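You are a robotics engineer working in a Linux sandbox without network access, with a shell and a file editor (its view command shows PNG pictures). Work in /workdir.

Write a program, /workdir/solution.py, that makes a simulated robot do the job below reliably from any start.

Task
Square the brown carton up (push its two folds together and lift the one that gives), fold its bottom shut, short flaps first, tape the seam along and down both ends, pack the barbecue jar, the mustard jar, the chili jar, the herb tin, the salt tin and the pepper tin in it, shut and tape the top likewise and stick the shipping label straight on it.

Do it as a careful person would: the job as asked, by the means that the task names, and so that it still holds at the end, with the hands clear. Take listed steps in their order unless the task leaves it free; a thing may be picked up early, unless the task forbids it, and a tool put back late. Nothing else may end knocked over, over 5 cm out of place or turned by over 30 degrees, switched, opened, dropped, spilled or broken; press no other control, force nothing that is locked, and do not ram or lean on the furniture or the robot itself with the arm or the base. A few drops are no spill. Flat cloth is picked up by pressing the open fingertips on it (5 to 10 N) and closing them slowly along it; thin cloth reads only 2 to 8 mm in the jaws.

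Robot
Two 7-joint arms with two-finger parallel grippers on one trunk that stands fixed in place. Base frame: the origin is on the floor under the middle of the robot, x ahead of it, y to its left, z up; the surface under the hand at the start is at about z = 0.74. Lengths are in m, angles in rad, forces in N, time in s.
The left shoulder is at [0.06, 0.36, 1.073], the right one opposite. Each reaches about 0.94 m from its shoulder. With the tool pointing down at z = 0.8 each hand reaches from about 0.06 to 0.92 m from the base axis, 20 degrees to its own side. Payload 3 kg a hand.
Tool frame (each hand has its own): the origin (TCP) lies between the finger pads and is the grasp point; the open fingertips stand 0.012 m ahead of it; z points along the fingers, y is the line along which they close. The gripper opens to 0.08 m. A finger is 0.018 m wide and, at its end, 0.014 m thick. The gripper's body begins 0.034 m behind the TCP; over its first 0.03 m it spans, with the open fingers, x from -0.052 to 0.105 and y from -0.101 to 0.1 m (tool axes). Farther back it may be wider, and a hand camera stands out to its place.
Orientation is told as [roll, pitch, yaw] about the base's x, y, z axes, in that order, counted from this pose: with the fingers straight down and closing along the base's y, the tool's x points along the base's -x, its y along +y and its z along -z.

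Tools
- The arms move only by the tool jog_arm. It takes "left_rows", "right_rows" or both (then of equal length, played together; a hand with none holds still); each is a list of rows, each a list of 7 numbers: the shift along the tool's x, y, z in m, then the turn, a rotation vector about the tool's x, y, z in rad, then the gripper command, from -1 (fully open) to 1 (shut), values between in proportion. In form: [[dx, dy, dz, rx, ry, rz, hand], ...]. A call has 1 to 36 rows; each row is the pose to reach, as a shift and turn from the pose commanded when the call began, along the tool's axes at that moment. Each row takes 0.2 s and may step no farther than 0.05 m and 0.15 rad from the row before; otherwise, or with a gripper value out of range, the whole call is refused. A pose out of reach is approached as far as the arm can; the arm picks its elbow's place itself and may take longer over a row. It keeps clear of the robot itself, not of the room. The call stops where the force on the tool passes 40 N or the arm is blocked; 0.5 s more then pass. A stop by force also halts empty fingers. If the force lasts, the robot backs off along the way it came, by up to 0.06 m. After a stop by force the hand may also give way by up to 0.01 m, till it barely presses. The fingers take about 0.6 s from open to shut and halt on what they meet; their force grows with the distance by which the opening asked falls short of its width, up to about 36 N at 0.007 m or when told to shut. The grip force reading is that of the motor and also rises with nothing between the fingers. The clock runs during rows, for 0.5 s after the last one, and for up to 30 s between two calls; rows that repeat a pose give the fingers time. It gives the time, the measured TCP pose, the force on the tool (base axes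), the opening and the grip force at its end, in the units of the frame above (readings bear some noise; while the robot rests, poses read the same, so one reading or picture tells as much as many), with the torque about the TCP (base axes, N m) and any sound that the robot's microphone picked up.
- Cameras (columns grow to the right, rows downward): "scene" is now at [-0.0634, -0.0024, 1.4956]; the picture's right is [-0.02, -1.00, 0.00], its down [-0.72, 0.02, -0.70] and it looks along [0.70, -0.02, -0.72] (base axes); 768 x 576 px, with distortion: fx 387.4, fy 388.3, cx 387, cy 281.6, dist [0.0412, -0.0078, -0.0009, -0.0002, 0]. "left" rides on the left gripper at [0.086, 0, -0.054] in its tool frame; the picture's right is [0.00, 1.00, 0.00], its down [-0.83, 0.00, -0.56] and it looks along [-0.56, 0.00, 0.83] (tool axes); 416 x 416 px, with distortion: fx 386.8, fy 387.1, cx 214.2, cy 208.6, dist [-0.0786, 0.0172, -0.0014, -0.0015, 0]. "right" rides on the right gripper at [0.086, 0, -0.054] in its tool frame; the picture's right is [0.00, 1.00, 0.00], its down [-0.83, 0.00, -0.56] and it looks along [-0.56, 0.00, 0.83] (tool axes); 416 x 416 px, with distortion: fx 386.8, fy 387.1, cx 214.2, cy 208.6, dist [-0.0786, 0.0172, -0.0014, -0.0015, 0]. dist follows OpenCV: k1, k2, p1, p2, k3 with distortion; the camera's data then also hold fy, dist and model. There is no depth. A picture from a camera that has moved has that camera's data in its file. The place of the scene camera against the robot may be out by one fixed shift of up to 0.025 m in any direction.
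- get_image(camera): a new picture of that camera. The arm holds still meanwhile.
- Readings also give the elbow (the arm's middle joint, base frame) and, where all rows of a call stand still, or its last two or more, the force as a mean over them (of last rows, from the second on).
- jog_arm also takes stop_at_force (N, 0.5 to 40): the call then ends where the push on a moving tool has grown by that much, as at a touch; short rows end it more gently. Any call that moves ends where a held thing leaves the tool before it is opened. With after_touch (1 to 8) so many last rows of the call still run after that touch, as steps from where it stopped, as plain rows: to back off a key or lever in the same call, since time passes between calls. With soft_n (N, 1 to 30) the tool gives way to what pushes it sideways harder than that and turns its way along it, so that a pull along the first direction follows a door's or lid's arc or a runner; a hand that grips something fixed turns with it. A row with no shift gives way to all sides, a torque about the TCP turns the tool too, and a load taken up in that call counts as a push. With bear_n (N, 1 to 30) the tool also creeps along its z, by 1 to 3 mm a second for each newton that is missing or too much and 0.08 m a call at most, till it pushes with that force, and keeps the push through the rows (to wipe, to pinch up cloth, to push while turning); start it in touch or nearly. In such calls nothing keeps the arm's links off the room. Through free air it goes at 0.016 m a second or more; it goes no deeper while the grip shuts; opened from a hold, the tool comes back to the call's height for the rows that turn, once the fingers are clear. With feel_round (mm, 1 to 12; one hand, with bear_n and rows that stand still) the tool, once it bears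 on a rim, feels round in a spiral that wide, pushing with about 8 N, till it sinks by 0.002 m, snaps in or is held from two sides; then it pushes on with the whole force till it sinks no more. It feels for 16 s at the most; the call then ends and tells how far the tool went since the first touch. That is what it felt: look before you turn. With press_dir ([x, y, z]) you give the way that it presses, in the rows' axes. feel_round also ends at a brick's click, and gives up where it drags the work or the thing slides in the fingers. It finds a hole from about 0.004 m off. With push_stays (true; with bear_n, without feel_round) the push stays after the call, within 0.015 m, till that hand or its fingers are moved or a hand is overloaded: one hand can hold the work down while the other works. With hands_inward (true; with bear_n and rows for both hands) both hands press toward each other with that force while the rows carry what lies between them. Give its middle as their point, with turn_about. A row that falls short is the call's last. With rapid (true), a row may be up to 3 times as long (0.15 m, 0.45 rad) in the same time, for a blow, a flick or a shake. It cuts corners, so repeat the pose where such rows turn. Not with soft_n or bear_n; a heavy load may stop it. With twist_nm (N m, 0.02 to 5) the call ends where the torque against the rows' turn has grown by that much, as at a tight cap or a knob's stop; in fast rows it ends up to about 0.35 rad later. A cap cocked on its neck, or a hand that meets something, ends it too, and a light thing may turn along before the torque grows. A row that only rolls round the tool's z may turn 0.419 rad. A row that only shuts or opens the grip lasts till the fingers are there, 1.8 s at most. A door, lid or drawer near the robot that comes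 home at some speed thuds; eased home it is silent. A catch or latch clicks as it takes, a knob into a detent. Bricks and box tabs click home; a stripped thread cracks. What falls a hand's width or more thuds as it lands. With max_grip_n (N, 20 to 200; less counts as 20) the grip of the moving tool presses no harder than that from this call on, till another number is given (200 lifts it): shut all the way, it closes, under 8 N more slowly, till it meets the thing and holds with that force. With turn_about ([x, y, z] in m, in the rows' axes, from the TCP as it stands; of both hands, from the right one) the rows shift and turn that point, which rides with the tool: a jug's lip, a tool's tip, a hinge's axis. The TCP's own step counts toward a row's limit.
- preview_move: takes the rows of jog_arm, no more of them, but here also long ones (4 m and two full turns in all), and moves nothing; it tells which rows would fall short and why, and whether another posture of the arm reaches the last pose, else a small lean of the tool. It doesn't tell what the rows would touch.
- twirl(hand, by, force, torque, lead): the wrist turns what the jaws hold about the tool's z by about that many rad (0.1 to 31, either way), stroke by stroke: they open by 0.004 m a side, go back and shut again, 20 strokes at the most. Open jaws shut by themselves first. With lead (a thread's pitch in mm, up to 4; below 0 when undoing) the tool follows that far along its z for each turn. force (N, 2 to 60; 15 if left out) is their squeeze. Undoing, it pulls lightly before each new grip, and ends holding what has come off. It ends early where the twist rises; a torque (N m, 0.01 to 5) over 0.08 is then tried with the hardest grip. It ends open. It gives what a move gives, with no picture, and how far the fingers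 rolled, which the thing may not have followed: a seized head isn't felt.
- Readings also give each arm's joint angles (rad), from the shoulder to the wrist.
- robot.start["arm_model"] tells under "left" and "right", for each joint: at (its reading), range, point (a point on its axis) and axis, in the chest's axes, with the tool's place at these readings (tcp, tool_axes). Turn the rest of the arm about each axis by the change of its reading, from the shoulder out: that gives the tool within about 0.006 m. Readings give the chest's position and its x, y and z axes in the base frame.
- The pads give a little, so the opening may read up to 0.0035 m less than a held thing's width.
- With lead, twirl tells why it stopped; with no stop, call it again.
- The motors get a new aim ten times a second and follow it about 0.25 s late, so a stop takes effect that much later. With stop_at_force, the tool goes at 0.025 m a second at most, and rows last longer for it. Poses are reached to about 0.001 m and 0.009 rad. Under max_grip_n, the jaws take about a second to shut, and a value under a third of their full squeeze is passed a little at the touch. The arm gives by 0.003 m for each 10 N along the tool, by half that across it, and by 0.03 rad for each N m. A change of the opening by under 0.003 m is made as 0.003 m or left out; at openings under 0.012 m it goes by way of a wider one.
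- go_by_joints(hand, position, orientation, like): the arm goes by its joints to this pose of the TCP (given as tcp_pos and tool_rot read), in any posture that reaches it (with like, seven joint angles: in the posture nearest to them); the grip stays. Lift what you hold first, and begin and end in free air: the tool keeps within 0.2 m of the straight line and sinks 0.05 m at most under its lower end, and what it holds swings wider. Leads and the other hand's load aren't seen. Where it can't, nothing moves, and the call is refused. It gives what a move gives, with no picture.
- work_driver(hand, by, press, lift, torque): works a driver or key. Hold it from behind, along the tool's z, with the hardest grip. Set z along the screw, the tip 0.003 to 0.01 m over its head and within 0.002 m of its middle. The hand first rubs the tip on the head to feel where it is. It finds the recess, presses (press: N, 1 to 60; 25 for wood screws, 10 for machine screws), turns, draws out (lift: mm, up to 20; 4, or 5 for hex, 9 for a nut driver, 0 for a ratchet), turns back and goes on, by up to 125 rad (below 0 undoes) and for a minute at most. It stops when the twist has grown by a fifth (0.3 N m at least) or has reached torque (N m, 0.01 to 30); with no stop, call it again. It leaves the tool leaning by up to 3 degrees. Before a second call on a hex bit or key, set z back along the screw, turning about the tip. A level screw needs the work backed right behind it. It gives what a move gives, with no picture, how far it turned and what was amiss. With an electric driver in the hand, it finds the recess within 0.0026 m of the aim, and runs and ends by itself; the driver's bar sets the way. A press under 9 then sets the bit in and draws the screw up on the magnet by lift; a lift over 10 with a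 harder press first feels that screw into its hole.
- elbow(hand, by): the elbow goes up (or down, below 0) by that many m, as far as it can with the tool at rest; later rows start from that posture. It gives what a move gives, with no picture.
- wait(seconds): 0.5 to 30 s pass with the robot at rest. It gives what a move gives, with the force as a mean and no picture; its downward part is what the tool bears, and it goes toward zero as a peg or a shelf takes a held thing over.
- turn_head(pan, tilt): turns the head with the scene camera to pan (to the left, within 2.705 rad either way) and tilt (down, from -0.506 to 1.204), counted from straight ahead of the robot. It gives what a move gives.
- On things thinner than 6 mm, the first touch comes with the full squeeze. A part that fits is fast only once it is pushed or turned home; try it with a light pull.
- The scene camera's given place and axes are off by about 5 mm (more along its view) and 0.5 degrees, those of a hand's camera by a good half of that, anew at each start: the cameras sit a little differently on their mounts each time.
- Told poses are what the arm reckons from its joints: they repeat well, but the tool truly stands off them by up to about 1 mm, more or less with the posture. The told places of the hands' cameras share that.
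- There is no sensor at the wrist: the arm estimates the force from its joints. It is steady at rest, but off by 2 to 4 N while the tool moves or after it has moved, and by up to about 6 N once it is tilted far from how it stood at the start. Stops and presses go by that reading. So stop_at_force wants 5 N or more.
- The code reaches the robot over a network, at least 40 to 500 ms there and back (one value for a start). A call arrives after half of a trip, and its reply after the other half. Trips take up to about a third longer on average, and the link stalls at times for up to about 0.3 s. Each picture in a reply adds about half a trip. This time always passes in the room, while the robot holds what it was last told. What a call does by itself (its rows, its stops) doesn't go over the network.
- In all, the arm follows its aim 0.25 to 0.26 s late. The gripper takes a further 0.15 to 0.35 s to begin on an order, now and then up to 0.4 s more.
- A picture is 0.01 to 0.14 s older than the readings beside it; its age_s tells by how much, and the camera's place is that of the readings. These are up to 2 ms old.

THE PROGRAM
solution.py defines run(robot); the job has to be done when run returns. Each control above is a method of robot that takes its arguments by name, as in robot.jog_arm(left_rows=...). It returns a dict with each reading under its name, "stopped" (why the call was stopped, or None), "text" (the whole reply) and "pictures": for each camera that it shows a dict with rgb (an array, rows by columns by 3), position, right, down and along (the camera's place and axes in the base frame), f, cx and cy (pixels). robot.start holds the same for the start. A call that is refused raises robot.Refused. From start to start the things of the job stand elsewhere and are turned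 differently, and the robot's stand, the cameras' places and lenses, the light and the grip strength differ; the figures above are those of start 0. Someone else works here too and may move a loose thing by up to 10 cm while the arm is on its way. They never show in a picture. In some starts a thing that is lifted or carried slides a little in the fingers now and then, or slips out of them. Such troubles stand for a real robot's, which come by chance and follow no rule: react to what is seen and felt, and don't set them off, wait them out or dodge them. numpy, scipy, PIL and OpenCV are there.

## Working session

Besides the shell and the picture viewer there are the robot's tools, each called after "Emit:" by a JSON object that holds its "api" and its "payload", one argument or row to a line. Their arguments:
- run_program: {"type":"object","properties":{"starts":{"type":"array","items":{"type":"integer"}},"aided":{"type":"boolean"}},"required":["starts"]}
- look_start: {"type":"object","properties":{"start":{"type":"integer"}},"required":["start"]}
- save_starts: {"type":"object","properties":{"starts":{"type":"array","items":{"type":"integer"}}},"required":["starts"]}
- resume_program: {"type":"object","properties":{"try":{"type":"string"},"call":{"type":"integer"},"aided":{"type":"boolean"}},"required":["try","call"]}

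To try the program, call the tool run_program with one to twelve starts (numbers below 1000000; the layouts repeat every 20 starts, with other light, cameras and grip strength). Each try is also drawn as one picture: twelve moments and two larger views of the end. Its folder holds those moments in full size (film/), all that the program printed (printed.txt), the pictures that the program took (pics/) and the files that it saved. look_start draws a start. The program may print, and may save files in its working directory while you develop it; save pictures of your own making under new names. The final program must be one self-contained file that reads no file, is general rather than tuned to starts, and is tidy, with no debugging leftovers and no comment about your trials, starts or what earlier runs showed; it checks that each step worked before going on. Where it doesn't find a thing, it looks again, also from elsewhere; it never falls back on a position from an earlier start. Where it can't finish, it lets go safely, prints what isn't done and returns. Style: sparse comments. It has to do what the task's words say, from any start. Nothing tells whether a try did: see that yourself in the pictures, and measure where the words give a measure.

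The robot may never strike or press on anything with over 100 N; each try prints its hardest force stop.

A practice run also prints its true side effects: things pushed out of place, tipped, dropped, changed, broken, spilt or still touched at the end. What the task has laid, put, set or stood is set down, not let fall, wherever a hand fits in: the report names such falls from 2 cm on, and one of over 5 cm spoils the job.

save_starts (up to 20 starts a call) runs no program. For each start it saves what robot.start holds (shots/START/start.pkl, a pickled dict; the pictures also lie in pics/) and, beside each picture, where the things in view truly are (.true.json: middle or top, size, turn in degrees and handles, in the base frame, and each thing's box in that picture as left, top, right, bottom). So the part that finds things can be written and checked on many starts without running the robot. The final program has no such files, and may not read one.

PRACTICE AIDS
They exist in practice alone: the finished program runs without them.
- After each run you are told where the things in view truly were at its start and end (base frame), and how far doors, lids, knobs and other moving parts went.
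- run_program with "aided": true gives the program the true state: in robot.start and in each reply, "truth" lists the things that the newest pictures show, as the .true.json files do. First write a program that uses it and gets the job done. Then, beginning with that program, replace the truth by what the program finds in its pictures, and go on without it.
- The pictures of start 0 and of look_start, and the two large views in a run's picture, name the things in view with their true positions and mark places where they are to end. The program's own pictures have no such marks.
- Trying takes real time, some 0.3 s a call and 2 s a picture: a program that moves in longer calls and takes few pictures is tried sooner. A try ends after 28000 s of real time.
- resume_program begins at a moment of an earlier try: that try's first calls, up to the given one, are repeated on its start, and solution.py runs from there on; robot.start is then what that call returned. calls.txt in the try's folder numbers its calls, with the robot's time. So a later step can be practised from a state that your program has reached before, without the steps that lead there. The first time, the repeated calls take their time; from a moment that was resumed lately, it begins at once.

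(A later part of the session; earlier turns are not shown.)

Emit:
{"api": "run_program", "payload": {
  "starts": [151,152,153,154,155,156,157,158,159,160,161,162]
}}

```text
start 151: the program ran to its end; ended at 1417 s after 721 calls; force stops 0; side effects: none; picture: runs/106_start151/film.png
truly, at the start (base frame, m): barbecue jar middle [0.346, 0.262, 0.777], turned 147.0 degrees; brown carton inside top [0.375, -0.048, 0.828], turned -75.0 degrees; mustard jar middle [0.427, 0.173, 0.777], turned 6.0 degrees; chili jar middle [0.569, 0.246, 0.777], turned 2.0 degrees; herb tin middle [0.301, 0.145, 0.769], turned 83.0 degrees; salt tin middle [0.552, 0.141, 0.769], turned -26.0 degrees; pepper tin middle [0.481, 0.309, 0.769], turned 132.0 degrees; shipping label middle [0.437, -0.573, 0.815], turned -99.0 degrees; leaflet middle [0.781, -0.097, 0.873], turned -81.0 degrees; brown carton back top flap middle [0.551, -0.178, 0.752], turned to 0.0 degrees (shut 90.0, open 0.0); brown carton back wall middle [0.461, -0.202, 0.752], turned to 178.0 degrees (shut 90.0, open 0.0); brown carton front top flap middle [0.509, -0.014, 0.742], turned to 0.0 degrees (shut 90.0, open 0.0); brown carton left top flap middle [0.496, 0.019, 0.749], turned to 0.0 degrees (shut 90.0, open 0.0); brown carton left wall middle [0.409, -0.003, 0.749], turned to 2.0 degrees (shut 90.0, open 0.0); brown carton back bottom flap middle [0.37, -0.225, 0.752], turned to 0.0 degrees (shut 90.0, open 0.0); brown carton front bottom flap middle [0.327, -0.061, 0.742], turned to 0.0 degrees (shut 90.0, open 0.0)
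truly, at the end (base frame, m): brown carton middle [0.423, 0.075, 0.792], turned 38.0 degrees; shipping label middle [0.501, -0.023, 0.845], turned -52.0 degrees; label feeder middle [0.463, -0.577, 0.777], turned -99.0 degrees
truly, parts that move: brown carton back top flap turns from 90 (shut) to 0 (open) degrees: 0 at the start, -109.8 to 90.3 on the way, 90.2 at the end; brown carton back wall turns from 90 (shut) to 0 (open) degrees: 178 at the start, 47 to 178 on the way, 90.1 at the end; brown carton front top flap turns from 90 (shut) to 0 (open) degrees: 0 at the start, -112.4 to 90.3 on the way, 90.2 at the end; brown carton left top flap turns from 90 (shut) to 0 (open) degrees: 0 at the start, -122.1 to 101.8 on the way, 89.9 at the end; brown carton left wall turns from 90 (shut) to 0 (open) degrees: 2 at the start, 2 to 133 on the way, 89.9 at the end; brown carton back bottom flap turns from 90 (shut) to 0 (open) degrees: 0 at the start, -109 to 90.3 on the way, 90 at the end; brown carton front bottom flap turns from 90 (shut) to 0 (open) degrees: 0 at the start, -110.8 to 90.3 on the way, 90 at the end; brown carton left bottom flap turns from 90 (shut) to 0 (open) degrees: 0 at the start, -0.2 to 101 on the way, 89.7 at the end

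start 152: the program ran to its end; ended at 1506 s after 771 calls; force stops 0; side effects: none; picture: runs/106_start152/film.png
truly, at the start (base frame, m): brown carton middle [0.478, -0.029, 0.742], turned -83.0 degrees; barbecue jar middle [0.399, 0.165, 0.777], turned -96.0 degrees; brown carton inside top [0.434, -0.035, 0.828], turned -83.0 degrees; mustard jar middle [0.573, 0.186, 0.777], turned 144.0 degrees; chili jar middle [0.7, 0.163, 0.777], turned 31.0 degrees; herb tin middle [0.477, 0.249, 0.769], turned -91.0 degrees; salt tin middle [0.397, 0.329, 0.769], turned -130.0 degrees; pepper tin middle [0.69, 0.295, 0.769], turned 125.0 degrees; shipping label middle [0.642, -0.609, 0.815], turned -66.0 degrees; brown carton back top flap middle [0.594, -0.185, 0.752], turned to 0.0 degrees (shut 90.0, open 0.0); brown carton front top flap middle [0.571, -0.017, 0.742], turned to 0.0 degrees (shut 90.0, open 0.0); brown carton back wall middle [0.501, -0.197, 0.752], turned to 178.0 degrees (shut 90.0, open 0.0); brown carton left top flap middle [0.563, 0.017, 0.749], turned to 0.0 degrees (shut 90.0, open 0.0); leaflet middle [0.904, -0.006, 0.873], turned -78.0 degrees; brown carton left wall middle [0.474, 0.006, 0.749], turned to 2.0 degrees (shut 90.0, open 0.0); red tape gun middle [0.589, -0.385, 0.769], turned 1.0 degrees
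truly, at the end (base frame, m): brown carton middle [0.473, 0.024, 0.792], turned 32.0 degrees; shipping label middle [0.543, -0.085, 0.845], turned -58.0 degrees
truly, parts that move: brown carton back top flap turns from 90 (shut) to 0 (open) degrees: 0 at the start, -109.2 to 90.3 on the way, 90.2 at the end; brown carton front top flap turns from 90 (shut) to 0 (open) degrees: 0 at the start, -113.4 to 90.3 on the way, 90.2 at the end; brown carton back wall turns from 90 (shut) to 0 (open) degrees: 178 at the start, 47.3 to 178 on the way, 90.8 at the end; brown carton left top flap turns from 90 (shut) to 0 (open) degrees: 0 at the start, -122.8 to 101.8 on the way, 89.9 at the end; brown carton left wall turns from 90 (shut) to 0 (open) degrees: 2 at the start, 2 to 132.7 on the way, 89.2 at the end; brown carton back bottom flap turns from 90 (shut) to 0 (open) degrees: 0 at the start, -109.4 to 90.3 on the way, 90 at the end; brown carton left bottom flap turns from 90 (shut) to 0 (open) degrees: 0 at the start, 0 to 101.4 on the way, 89.7 at the end; brown carton front bottom flap turns from 90 (shut) to 0 (open) degrees: 0 at the start, -112.8 to 90.3 on the way, 90 at the end
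pack the mustard jar: the thing in the hand slipped out
pack the mustard jar: a move fell short (stopped in row 2 (left hand): the force on the tool changed by as much as was asked; the commanded pose now lies on the row's line, as far along as the tool got)

start 153: the program ran to its end; ended at 1208 s after 659 calls; force stops 0; side effects: none; picture: runs/106_start153/film.png
truly, at the start (base frame, m): barbecue jar middle [0.431, 0.277, 0.777], turned -120.0 degrees; brown carton inside top [0.49, 0.035, 0.828], turned -90.0 degrees; mustard jar middle [0.53, 0.225, 0.777], turned -69.0 degrees; chili jar middle [0.545, 0.374, 0.777], turned -21.0 degrees; herb tin middle [0.649, 0.406, 0.769], turned 134.0 degrees; salt tin middle [0.711, 0.189, 0.769], turned -16.0 degrees; pepper tin middle [0.705, 0.038, 0.769], turned -180.0 degrees; shipping label middle [0.61, -0.51, 0.815], turned -90.0 degrees; brown carton back wall middle [0.535, -0.135, 0.752], turned to 178.0 degrees (shut 90.0, open 0.0); brown carton back bottom flap middle [0.441, -0.135, 0.752], turned to 0.0 degrees (shut 90.0, open 0.0); brown carton right bottom flap middle [0.445, -0.17, 0.745], turned to -0.0 degrees (shut 90.0, open 0.0); brown carton back top flap middle [0.629, -0.135, 0.752], turned to 0.0 degrees (shut 90.0, open 0.0); brown carton front bottom flap middle [0.441, 0.035, 0.742], turned to 0.0 degrees (shut 90.0, open 0.0); brown carton left wall middle [0.535, 0.07, 0.749], turned to 2.0 degrees (shut 90.0, open 0.0); brown carton left bottom flap middle [0.445, 0.07, 0.749], turned to 0.0 degrees (shut 90.0, open 0.0); brown carton front top flap middle [0.629, 0.035, 0.742], turned to 0.0 degrees (shut 90.0, open 0.0)
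truly, at the end (base frame, m): brown carton middle [0.47, 0.023, 0.792], turned 32.0 degrees; shipping label middle [0.542, -0.082, 0.845], turned -58.0 degrees
truly, parts that move: brown carton back wall turns from 90 (shut) to 0 (open) degrees: 178 at the start, 47 to 178 on the way, 91.1 at the end; brown carton back bottom flap turns from 90 (shut) to 0 (open) degrees: 0 at the start, -110.9 to 90.3 on the way, 90 at the end; brown carton right bottom flap turns from 90 (shut) to 0 (open) degrees: -0 at the start, -0 to 102 on the way, 89.7 at the end; brown carton back top flap turns from 90 (shut) to 0 (open) degrees: 0 at the start, -111.4 to 90.3 on the way, 90.2 at the end; brown carton front bottom flap turns from 90 (shut) to 0 (open) degrees: 0 at the start, -110.5 to 90.3 on the way, 90 at the end; brown carton left wall turns from 90 (shut) to 0 (open) degrees: 2 at the start, 2 to 133 on the way, 88.9 at the end; brown carton left bottom flap turns from 90 (shut) to 0 (open) degrees: 0 at the start, 0 to 98.9 on the way, 89.7 at the end; brown carton front top flap turns from 90 (shut) to 0 (open) degrees: 0 at the start, -112.3 to 90.3 on the way, 90.2 at the end
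clear the work place: the barbecue jar has moved

start 154: the program ran to its end; ended at 1087 s after 654 calls; force stops 0; side effects: none; picture: runs/106_start154/film.png
truly, at the start (base frame, m): brown carton middle [0.585, -0.015, 0.742], turned -90.0 degrees; barbecue jar middle [0.466, 0.218, 0.777], turned 166.0 degrees; brown carton inside top [0.54, -0.015, 0.828], turned -90.0 degrees; mustard jar middle [0.626, 0.269, 0.777], turned -147.0 degrees; chili jar middle [0.675, 0.175, 0.777], turned -60.0 degrees; herb tin middle [0.422, 0.307, 0.769], turned -49.0 degrees; salt tin middle [0.524, 0.304, 0.769], turned -113.0 degrees; pepper tin middle [0.72, 0.274, 0.769], turned -156.0 degrees; shipping label middle [0.66, -0.56, 0.815], turned -90.0 degrees; brown carton back wall middle [0.585, -0.185, 0.752], turned to 178.0 degrees (shut 90.0, open 0.0); brown carton back bottom flap middle [0.491, -0.185, 0.752], turned to 0.0 degrees (shut 90.0, open 0.0); brown carton front bottom flap middle [0.491, -0.015, 0.742], turned to 0.0 degrees (shut 90.0, open 0.0); brown carton back top flap middle [0.679, -0.185, 0.752], turned to 0.0 degrees (shut 90.0, open 0.0); brown carton left bottom flap middle [0.495, 0.02, 0.749], turned to 0.0 degrees (shut 90.0, open 0.0); brown carton left wall middle [0.585, 0.02, 0.749], turned to 2.0 degrees (shut 90.0, open 0.0); brown carton front top flap middle [0.679, -0.015, 0.742], turned to 0.0 degrees (shut 90.0, open 0.0)
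truly, at the end (base frame, m): brown carton middle [0.502, 0.02, 0.792], turned 29.0 degrees; shipping label middle [0.568, -0.089, 0.845], turned -61.0 degrees
truly, parts that move: brown carton back wall turns from 90 (shut) to 0 (open) degrees: 178 at the start, 46.6 to 178 on the way, 92.2 at the end; brown carton back bottom flap turns from 90 (shut) to 0 (open) degrees: 0 at the start, -109.5 to 90.3 on the way, 90 at the end; brown carton front bottom flap turns from 90 (shut) to 0 (open) degrees: 0 at the start, -111.9 to 90.3 on the way, 90 at the end; brown carton back top flap turns from 90 (shut) to 0 (open) degrees: 0 at the start, -109.5 to 90.3 on the way, 90.2 at the end; brown carton left bottom flap turns from 90 (shut) to 0 (open) degrees: 0 at the start, -0.2 to 100.2 on the way, 89.7 at the end; brown carton left wall turns from 90 (shut) to 0 (open) degrees: 2 at the start, 2 to 133.4 on the way, 87.8 at the end; brown carton front top flap turns from 90 (shut) to 0 (open) degrees: 0 at the start, -111 to 90.3 on the way, 90.2 at the end; brown carton left top flap turns from 90 (shut) to 0 (open) degrees: 0 at the start, -122 to 102.5 on the way, 89.9 at the end
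clear the work place: the barbecue jar has moved

start 155: the program ran to its end; ended at 1502 s after 786 calls; force stops 0; side effects: none; picture: runs/106_start155/film.png
truly, at the start (base frame, m): brown carton middle [0.45, 0.113, 0.742], turned -84.0 degrees; barbecue jar middle [0.386, 0.314, 0.777], turned 117.0 degrees; brown carton inside top [0.406, 0.108, 0.828], turned -84.0 degrees; mustard jar middle [0.487, 0.381, 0.777], turned -77.0 degrees; chili jar middle [0.571, 0.316, 0.777], turned -29.0 degrees; herb tin middle [0.531, 0.475, 0.769], turned 168.0 degrees; salt tin middle [0.379, 0.494, 0.769], turned 159.0 degrees; pepper tin middle [0.655, 0.199, 0.769], turned 164.0 degrees; shipping label middle [0.54, -0.457, 0.815], turned -98.0 degrees; brown carton back bottom flap middle [0.374, -0.065, 0.752], turned to 0.0 degrees (shut 90.0, open 0.0); brown carton back wall middle [0.467, -0.056, 0.752], turned to 178.0 degrees (shut 90.0, open 0.0); brown carton back top flap middle [0.56, -0.047, 0.752], turned to 0.0 degrees (shut 90.0, open 0.0); brown carton front bottom flap middle [0.357, 0.104, 0.742], turned to 0.0 degrees (shut 90.0, open 0.0); brown carton left bottom flap middle [0.357, 0.139, 0.749], turned to 0.0 degrees (shut 90.0, open 0.0); brown carton left wall middle [0.447, 0.148, 0.749], turned to 2.0 degrees (shut 90.0, open 0.0); brown carton front top flap middle [0.543, 0.122, 0.742], turned to 0.0 degrees (shut 90.0, open 0.0)
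truly, at the end (base frame, m): brown carton middle [0.475, 0.094, 0.792], turned 30.0 degrees; shipping label middle [0.542, -0.017, 0.845], turned -60.0 degrees; label feeder middle [0.566, -0.461, 0.777], turned -98.0 degrees
truly, parts that move: brown carton back bottom flap turns from 90 (shut) to 0 (open) degrees: 0 at the start, -109.2 to 90.3 on the way, 90 at the end; brown carton back wall turns from 90 (shut) to 0 (open) degrees: 178 at the start, 47.7 to 178 on the way, 90.7 at the end; brown carton back top flap turns from 90 (shut) to 0 (open) degrees: 0 at the start, -109.9 to 90.3 on the way, 90.2 at the end; brown carton front bottom flap turns from 90 (shut) to 0 (open) degrees: 0 at the start, -111.4 to 90.3 on the way, 90 at the end; brown carton left bottom flap turns from 90 (shut) to 0 (open) degrees: 0 at the start, 0 to 100.2 on the way, 89.7 at the end; brown carton left wall turns from 90 (shut) to 0 (open) degrees: 2 at the start, 2 to 132.3 on the way, 89.3 at the end; brown carton front top flap turns from 90 (shut) to 0 (open) degrees: 0 at the start, -111.8 to 90.3 on the way, 90.2 at the end; brown carton left top flap turns from 90 (shut) to 0 (open) degrees: 0 at the start, -122.4 to 103.3 on the way, 89.9 at the end
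pack the barbecue jar: a move fell short (stopped in row 5 (left hand): the held thing left the tool; the commanded pose is now the measured one)
let go: the thing in the hand slipped out
pack the pepper tin: the pepper tin has moved
pack the pepper tin: the pepper tin has moved

start 156: the program ran to its end; ended at 1135 s after 663 calls; force stops 0; side effects: none; picture: runs/106_start156/film.png
truly, at the start (base frame, m): barbecue jar middle [0.68, 0.259, 0.777], turned -135.0 degrees; brown carton inside top [0.54, -0.015, 0.828], turned -90.0 degrees; mustard jar middle [0.775, 0.155, 0.777], turned -39.0 degrees; chili jar middle [0.589, 0.267, 0.777], turned 1.0 degrees; herb tin middle [0.496, 0.214, 0.769], turned -26.0 degrees; salt tin middle [0.514, 0.296, 0.769], turned 142.0 degrees; pepper tin middle [0.594, 0.184, 0.769], turned -19.0 degrees; shipping label middle [0.66, -0.56, 0.815], turned -90.0 degrees; brown carton back wall middle [0.585, -0.185, 0.752], turned to 178.0 degrees (shut 90.0, open 0.0); brown carton back bottom flap middle [0.491, -0.185, 0.752], turned to 0.0 degrees (shut 90.0, open 0.0); brown carton back top flap middle [0.679, -0.185, 0.752], turned to 0.0 degrees (shut 90.0, open 0.0); red tape gun middle [0.584, -0.411, 0.769], turned 10.0 degrees; brown carton left wall middle [0.585, 0.02, 0.749], turned to 2.0 degrees (shut 90.0, open 0.0); brown carton front bottom flap middle [0.491, -0.015, 0.742], turned to 0.0 degrees (shut 90.0, open 0.0); brown carton left top flap middle [0.675, 0.02, 0.749], turned to 0.0 degrees (shut 90.0, open 0.0); brown carton left bottom flap middle [0.495, 0.02, 0.749], turned to 0.0 degrees (shut 90.0, open 0.0)
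truly, at the end (base frame, m): brown carton middle [0.502, 0.019, 0.792], turned 29.0 degrees; shipping label middle [0.567, -0.092, 0.845], turned -61.0 degrees
truly, parts that move: brown carton back wall turns from 90 (shut) to 0 (open) degrees: 178 at the start, 48 to 178 on the way, 90.7 at the end; brown carton back bottom flap turns from 90 (shut) to 0 (open) degrees: 0 at the start, -109.7 to 90.3 on the way, 90 at the end; brown carton back top flap turns from 90 (shut) to 0 (open) degrees: 0 at the start, -110.9 to 90.3 on the way, 90.2 at the end; brown carton left wall turns from 90 (shut) to 0 (open) degrees: 2 at the start, 2 to 132 on the way, 89.3 at the end; brown carton front bottom flap turns from 90 (shut) to 0 (open) degrees: 0 at the start, -110.4 to 90.3 on the way, 90 at the end; brown carton left top flap turns from 90 (shut) to 0 (open) degrees: 0 at the start, -122.8 to 103.4 on the way, 89.9 at the end; brown carton left bottom flap turns from 90 (shut) to 0 (open) degrees: 0 at the start, 0 to 100.8 on the way, 89.7 at the end; brown carton front top flap turns from 90 (shut) to 0 (open) degrees: 0 at the start, -112.2 to 90.3 on the way, 90.2 at the end

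start 157: the program ran to its end; ended at 1422 s after 702 calls; force stops 0; side effects: none; picture: runs/106_start157/film.png
truly, at the start (base frame, m): brown carton middle [0.473, 0.074, 0.742], turned -98.0 degrees; barbecue jar middle [0.317, 0.351, 0.777], turned 178.0 degrees; brown carton inside top [0.429, 0.08, 0.828], turned -98.0 degrees; mustard jar middle [0.712, 0.281, 0.777], turned 137.0 degrees; chili jar middle [0.403, 0.285, 0.777], turned -18.0 degrees; herb tin middle [0.479, 0.374, 0.769], turned 121.0 degrees; salt tin middle [0.589, 0.377, 0.769], turned 112.0 degrees; pepper tin middle [0.516, 0.26, 0.769], turned -6.0 degrees; shipping label middle [0.524, -0.514, 0.815], turned -52.0 degrees; brown carton back top flap middle [0.543, -0.107, 0.752], turned to 0.0 degrees (shut 90.0, open 0.0); brown carton left wall middle [0.478, 0.109, 0.749], turned to 2.0 degrees (shut 90.0, open 0.0); brown carton left bottom flap middle [0.389, 0.121, 0.749], turned to 0.0 degrees (shut 90.0, open 0.0); brown carton back wall middle [0.45, -0.094, 0.752], turned to 178.0 degrees (shut 90.0, open 0.0); brown carton front top flap middle [0.566, 0.061, 0.742], turned to 0.0 degrees (shut 90.0, open 0.0); brown carton left top flap middle [0.567, 0.097, 0.749], turned to 0.0 degrees (shut 90.0, open 0.0); brown carton back bottom flap middle [0.357, -0.082, 0.752], turned to 0.0 degrees (shut 90.0, open 0.0)
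truly, at the end (base frame, m): brown carton middle [0.474, 0.061, 0.792], turned 31.0 degrees; shipping label middle [0.545, -0.041, 0.845], turned -58.0 degrees; label feeder middle [0.545, -0.498, 0.777], turned -52.0 degrees
truly, parts that move: brown carton back top flap turns from 90 (shut) to 0 (open) degrees: 0 at the start, -110.1 to 90.3 on the way, 90.2 at the end; brown carton left wall turns from 90 (shut) to 0 (open) degrees: 2 at the start, 2 to 131.9 on the way, 89.1 at the end; brown carton left bottom flap turns from 90 (shut) to 0 (open) degrees: 0 at the start, -0.1 to 99.4 on the way, 89.7 at the end; brown carton back wall turns from 90 (shut) to 0 (open) degrees: 178 at the start, 48.1 to 178 on the way, 90.9 at the end; brown carton front top flap turns from 90 (shut) to 0 (open) degrees: 0 at the start, -111.6 to 90.3 on the way, 90.2 at the end; brown carton left top flap turns from 90 (shut) to 0 (open) degrees: 0 at the start, -122.4 to 102.7 on the way, 89.9 at the end; brown carton back bottom flap turns from 90 (shut) to 0 (open) degrees: 0 at the start, -109.4 to 90.3 on the way, 90 at the end; brown carton front bottom flap turns from 90 (shut) to 0 (open) degrees: 0 at the start, -110.8 to 90.3 on the way, 90 at the end

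start 158: the program ran to its end; ended at 1099 s after 661 calls; force stops 0; side effects: none; picture: runs/106_start158/film.png
truly, at the start (base frame, m): brown carton middle [0.485, 0.135, 0.742], turned -90.0 degrees; barbecue jar middle [0.471, 0.29, 0.777], turned 82.0 degrees; brown carton inside top [0.44, 0.135, 0.828], turned -90.0 degrees; mustard jar middle [0.656, 0.334, 0.777], turned 21.0 degrees; chili jar middle [0.376, 0.293, 0.777], turned -163.0 degrees; herb tin middle [0.318, 0.417, 0.769], turned 98.0 degrees; salt tin middle [0.459, 0.506, 0.769], turned 30.0 degrees; pepper tin middle [0.622, 0.474, 0.769], turned 116.0 degrees; shipping label middle [0.56, -0.41, 0.815], turned -90.0 degrees; brown carton back top flap middle [0.579, -0.035, 0.752], turned to 0.0 degrees (shut 90.0, open 0.0); brown carton back wall middle [0.485, -0.035, 0.752], turned to 178.0 degrees (shut 90.0, open 0.0); leaflet middle [0.864, 0.05, 0.873], turned -90.0 degrees; brown carton left bottom flap middle [0.395, 0.17, 0.749], turned to 0.0 degrees (shut 90.0, open 0.0); brown carton left wall middle [0.485, 0.17, 0.749], turned to 2.0 degrees (shut 90.0, open 0.0); brown carton front top flap middle [0.579, 0.135, 0.742], turned to 0.0 degrees (shut 90.0, open 0.0); brown carton left top flap middle [0.575, 0.17, 0.749], turned to 0.0 degrees (shut 90.0, open 0.0)
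truly, at the end (base frame, m): brown carton middle [0.477, 0.093, 0.792], turned 30.0 degrees; shipping label middle [0.544, -0.017, 0.845], turned -59.0 degrees
truly, parts that move: brown carton back top flap turns from 90 (shut) to 0 (open) degrees: 0 at the start, -109.8 to 90.3 on the way, 90.2 at the end; brown carton back wall turns from 90 (shut) to 0 (open) degrees: 178 at the start, 47.1 to 178 on the way, 90.9 at the end; brown carton left bottom flap turns from 90 (shut) to 0 (open) degrees: 0 at the start, -0.2 to 101.5 on the way, 89.7 at the end; brown carton left wall turns from 90 (shut) to 0 (open) degrees: 2 at the start, 2 to 132.9 on the way, 89.1 at the end; brown carton front top flap turns from 90 (shut) to 0 (open) degrees: 0 at the start, -111.9 to 90.3 on the way, 90.2 at the end; brown carton left top flap turns from 90 (shut) to 0 (open) degrees: 0 at the start, -122.3 to 101.9 on the way, 89.9 at the end; brown carton back bottom flap turns from 90 (shut) to 0 (open) degrees: 0 at the start, -110.1 to 90.3 on the way, 90 at the end; brown carton front bottom flap turns from 90 (shut) to 0 (open) degrees: 0 at the start, -110.4 to 90.3 on the way, 90 at the end

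start 159: the program ran to its end; ended at 1161 s after 682 calls; force stops 0; side effects: none; picture: runs/106_start159/film.png
truly, at the start (base frame, m): brown carton middle [0.475, 0.051, 0.742], turned -73.0 degrees; barbecue jar middle [0.658, 0.303, 0.777], turned -168.0 degrees; brown carton inside top [0.432, 0.038, 0.828], turned -73.0 degrees; mustard jar middle [0.5, 0.252, 0.777], turned -99.0 degrees; chili jar middle [0.579, 0.504, 0.777], turned -18.0 degrees; herb tin middle [0.417, 0.287, 0.769], turned 139.0 degrees; salt tin middle [0.698, 0.187, 0.769], turned -164.0 degrees; pepper tin middle [0.74, 0.285, 0.769], turned 152.0 degrees; shipping label middle [0.64, -0.495, 0.815], turned -91.0 degrees; brown carton back bottom flap middle [0.434, -0.139, 0.752], turned to 0.0 degrees (shut 90.0, open 0.0); brown carton front bottom flap middle [0.385, 0.024, 0.742], turned to 0.0 degrees (shut 90.0, open 0.0); brown carton left bottom flap middle [0.379, 0.059, 0.749], turned to 0.0 degrees (shut 90.0, open 0.0); brown carton back wall middle [0.524, -0.112, 0.752], turned to 178.0 degrees (shut 90.0, open 0.0); brown carton left wall middle [0.465, 0.084, 0.749], turned to 2.0 degrees (shut 90.0, open 0.0); brown carton back top flap middle [0.613, -0.085, 0.752], turned to 0.0 degrees (shut 90.0, open 0.0); brown carton left top flap middle [0.551, 0.11, 0.749], turned to 0.0 degrees (shut 90.0, open 0.0)
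truly, at the end (base frame, m): brown carton middle [0.476, 0.043, 0.792], turned 31.0 degrees; shipping label middle [0.548, -0.063, 0.845], turned -59.0 degrees
truly, parts that move: brown carton back bottom flap turns from 90 (shut) to 0 (open) degrees: 0 at the start, -110.8 to 90.3 on the way, 90 at the end; brown carton front bottom flap turns from 90 (shut) to 0 (open) degrees: 0 at the start, -110.4 to 90.3 on the way, 90 at the end; brown carton left bottom flap turns from 90 (shut) to 0 (open) degrees: 0 at the start, 0 to 101.2 on the way, 89.7 at the end; brown carton back wall turns from 90 (shut) to 0 (open) degrees: 178 at the start, 47.3 to 178 on the way, 92.2 at the end; brown carton left wall turns from 90 (shut) to 0 (open) degrees: 2 at the start, 2 to 132.7 on the way, 87.8 at the end; brown carton back top flap turns from 90 (shut) to 0 (open) degrees: 0 at the start, -110.1 to 90.3 on the way, 90.2 at the end; brown carton left top flap turns from 90 (shut) to 0 (open) degrees: 0 at the start, -122.7 to 103.6 on the way, 89.9 at the end; brown carton front top flap turns from 90 (shut) to 0 (open) degrees: 0 at the start, -111.5 to 90.3 on the way, 90.2 at the end
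pack the herb tin: the herb tin has moved

start 160: the program ran to its end; ended at 1147 s after 674 calls; force stops 0; side effects: none; picture: runs/106_start160/film.png
truly, at the start (base frame, m): brown carton middle [0.512, 0.084, 0.742], turned -61.0 degrees; barbecue jar middle [0.465, 0.264, 0.777], turned 22.0 degrees; brown carton inside top [0.473, 0.062, 0.828], turned -61.0 degrees; mustard jar middle [0.435, 0.365, 0.777], turned 168.0 degrees; chili jar middle [0.551, 0.35, 0.777], turned -133.0 degrees; herb tin middle [0.716, 0.383, 0.769], turned 56.0 degrees; salt tin middle [0.562, 0.464, 0.769], turned 70.0 degrees; pepper tin middle [0.732, 0.114, 0.769], turned 121.0 degrees; shipping label middle [0.65, -0.486, 0.815], turned -91.0 degrees; brown carton back top flap middle [0.676, -0.021, 0.752], turned to 0.0 degrees (shut 90.0, open 0.0); brown carton back wall middle [0.594, -0.065, 0.752], turned to 178.0 degrees (shut 90.0, open 0.0); brown carton back bottom flap middle [0.511, -0.11, 0.752], turned to 0.0 degrees (shut 90.0, open 0.0); brown carton left top flap middle [0.575, 0.158, 0.749], turned to 0.0 degrees (shut 90.0, open 0.0); brown carton left wall middle [0.496, 0.115, 0.749], turned to 2.0 degrees (shut 90.0, open 0.0); leaflet middle [0.908, 0.057, 0.873], turned -82.0 degrees; red tape gun middle [0.575, -0.31, 0.769], turned 0.0 degrees
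truly, at the end (base frame, m): brown carton middle [0.472, 0.082, 0.792], turned 30.0 degrees; shipping label middle [0.539, -0.025, 0.845], turned -61.0 degrees
truly, parts that move: brown carton back top flap turns from 90 (shut) to 0 (open) degrees: 0 at the start, -109.8 to 90.3 on the way, 90.2 at the end; brown carton back wall turns from 90 (shut) to 0 (open) degrees: 178 at the start, 48 to 178 on the way, 92.2 at the end; brown carton back bottom flap turns from 90 (shut) to 0 (open) degrees: 0 at the start, -108.6 to 90.3 on the way, 90 at the end; brown carton left top flap turns from 90 (shut) to 0 (open) degrees: 0 at the start, -120.8 to 101.1 on the way, 89.9 at the end; brown carton left wall turns from 90 (shut) to 0 (open) degrees: 2 at the start, 2 to 132 on the way, 87.8 at the end; brown carton left bottom flap turns from 90 (shut) to 0 (open) degrees: 0 at the start, -0.1 to 101.4 on the way, 89.7 at the end; brown carton front bottom flap turns from 90 (shut) to 0 (open) degrees: 0 at the start, -112 to 90.3 on the way, 90 at the end; brown carton front top flap turns from 90 (shut) to 0 (open) degrees: 0 at the start, -112 to 90.3 on the way, 90.2 at the end
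pack the chili jar: the chili jar has moved

start 161: the program ran to its end; ended at 1112 s after 661 calls; force stops 0; side effects: none; picture: runs/106_start161/film.png
truly, at the start (base frame, m): brown carton middle [0.57, 0.038, 0.742], turned -84.0 degrees; barbecue jar middle [0.436, 0.185, 0.777], turned 87.0 degrees; brown carton inside top [0.525, 0.034, 0.828], turned -84.0 degrees; mustard jar middle [0.772, 0.131, 0.777], turned 60.0 degrees; chili jar middle [0.611, 0.214, 0.777], turned -107.0 degrees; herb tin middle [0.473, 0.407, 0.769], turned 137.0 degrees; salt tin middle [0.515, 0.24, 0.769], turned 163.0 degrees; pepper tin middle [0.654, 0.359, 0.769], turned 146.0 degrees; shipping label middle [0.626, -0.569, 0.815], turned -99.0 degrees; brown carton back bottom flap middle [0.493, -0.14, 0.752], turned to 0.0 degrees (shut 90.0, open 0.0); brown carton back wall middle [0.586, -0.131, 0.752], turned to 178.0 degrees (shut 90.0, open 0.0); brown carton right bottom flap middle [0.5, -0.174, 0.745], turned to -0.0 degrees (shut 90.0, open 0.0); brown carton back top flap middle [0.679, -0.122, 0.752], turned to 0.0 degrees (shut 90.0, open 0.0); brown carton front bottom flap middle [0.476, 0.029, 0.742], turned to 0.0 degrees (shut 90.0, open 0.0); brown carton left bottom flap middle [0.477, 0.065, 0.749], turned to 0.0 degrees (shut 90.0, open 0.0); brown carton left wall middle [0.566, 0.073, 0.749], turned to 2.0 degrees (shut 90.0, open 0.0)
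truly, at the end (base frame, m): brown carton middle [0.505, 0.03, 0.792], turned 29.0 degrees; shipping label middle [0.573, -0.08, 0.845], turned -60.0 degrees
truly, parts that move: brown carton back bottom flap turns from 90 (shut) to 0 (open) degrees: 0 at the start, -109.4 to 90.3 on the way, 90 at the end; brown carton back wall turns from 90 (shut) to 0 (open) degrees: 178 at the start, 46.9 to 178 on the way, 90.1 at the end; brown carton right bottom flap turns from 90 (shut) to 0 (open) degrees: -0 at the start, -0.4 to 101.2 on the way, 89.7 at the end; brown carton back top flap turns from 90 (shut) to 0 (open) degrees: 0 at the start, -110.3 to 90.3 on the way, 90.2 at the end; brown carton front bottom flap turns from 90 (shut) to 0 (open) degrees: 0 at the start, -111.1 to 90.3 on the way, 90 at the end; brown carton left bottom flap turns from 90 (shut) to 0 (open) degrees: 0 at the start, -0.2 to 100.4 on the way, 89.7 at the end; brown carton left wall turns from 90 (shut) to 0 (open) degrees: 2 at the start, 2 to 133.1 on the way, 89.9 at the end; brown carton left top flap turns from 90 (shut) to 0 (open) degrees: 0 at the start, -122 to 103 on the way, 89.9 at the end

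start 162: the program ran to its end; ended at 1122 s after 671 calls; force stops 0; side effects: none; picture: runs/106_start162/film.png
truly, at the start (base frame, m): brown carton middle [0.535, 0.135, 0.742], turned -90.0 degrees; barbecue jar middle [0.67, 0.317, 0.777], turned 88.0 degrees; brown carton inside top [0.49, 0.135, 0.828], turned -90.0 degrees; mustard jar middle [0.725, 0.414, 0.777], turned -127.0 degrees; chili jar middle [0.518, 0.335, 0.777], turned -136.0 degrees; herb tin middle [0.463, 0.454, 0.769], turned 24.0 degrees; salt tin middle [0.589, 0.512, 0.769], turned 24.0 degrees; pepper tin middle [0.72, 0.122, 0.769], turned 31.0 degrees; shipping label middle [0.61, -0.41, 0.815], turned -90.0 degrees; brown carton back wall middle [0.535, -0.035, 0.752], turned to 178.0 degrees (shut 90.0, open 0.0); brown carton back top flap middle [0.629, -0.035, 0.752], turned to 0.0 degrees (shut 90.0, open 0.0); brown carton back bottom flap middle [0.441, -0.035, 0.752], turned to 0.0 degrees (shut 90.0, open 0.0); brown carton front top flap middle [0.629, 0.135, 0.742], turned to 0.0 degrees (shut 90.0, open 0.0); brown carton left wall middle [0.535, 0.17, 0.749], turned to 2.0 degrees (shut 90.0, open 0.0); brown carton left top flap middle [0.625, 0.17, 0.749], turned to 0.0 degrees (shut 90.0, open 0.0); brown carton front bottom flap middle [0.441, 0.135, 0.742], turned to 0.0 degrees (shut 90.0, open 0.0)
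truly, at the end (base frame, m): brown carton middle [0.47, 0.092, 0.792], turned 30.0 degrees; shipping label middle [0.536, -0.013, 0.845], turned -60.0 degrees
truly, parts that move: brown carton back wall turns from 90 (shut) to 0 (open) degrees: 178 at the start, 47.8 to 178 on the way, 92.2 at the end; brown carton back top flap turns from 90 (shut) to 0 (open) degrees: 0 at the start, -110.3 to 90.3 on the way, 90.2 at the end; brown carton back bottom flap turns from 90 (shut) to 0 (open) degrees: 0 at the start, -109.3 to 90.3 on the way, 90 at the end; brown carton front top flap turns from 90 (shut) to 0 (open) degrees: 0 at the start, -111.4 to 90.3 on the way, 90.2 at the end; brown carton left wall turns from 90 (shut) to 0 (open) degrees: 2 at the start, 2 to 132.2 on the way, 87.8 at the end; brown carton left top flap turns from 90 (shut) to 0 (open) degrees: 0 at the start, -121.7 to 102.3 on the way, 89.9 at the end; brown carton front bottom flap turns from 90 (shut) to 0 (open) degrees: 0 at the start, -110.7 to 90.3 on the way, 90 at the end; brown carton left bottom flap turns from 90 (shut) to 0 (open) degrees: 0 at the start, -0.1 to 100.7 on the way, 89.7 at the end
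clear the work place: the herb tin has moved
```

```bash
cd /workdir && ls runs | tail -15 && ls runs/106_start151 && ls runs/106_start151/pics | wc -l && ls runs/106_start151/pics | tail -20 && cat runs/106_start151/printed.txt && wc -l solution.py
```

```text
105_start148
105_start149
105_start150
106_start151
106_start152
106_start153
106_start154
106_start155
106_start156
106_start157
106_start158
106_start159
106_start160
106_start161
106_start162
calls.txt
film
film.png
pics
printed.txt
solution.py
230
719_right.json
719_right.png
720_left.json
720_left.png
721_right.json
721_right.png
725_right.json
725_right.png
731_right.json
731_right.png
737_left.json
737_left.png
774_left.json
774_left.png
775_right.json
775_right.png
776_left.json
776_left.png
777_right.json
777_right.png
1884 solution.py
```

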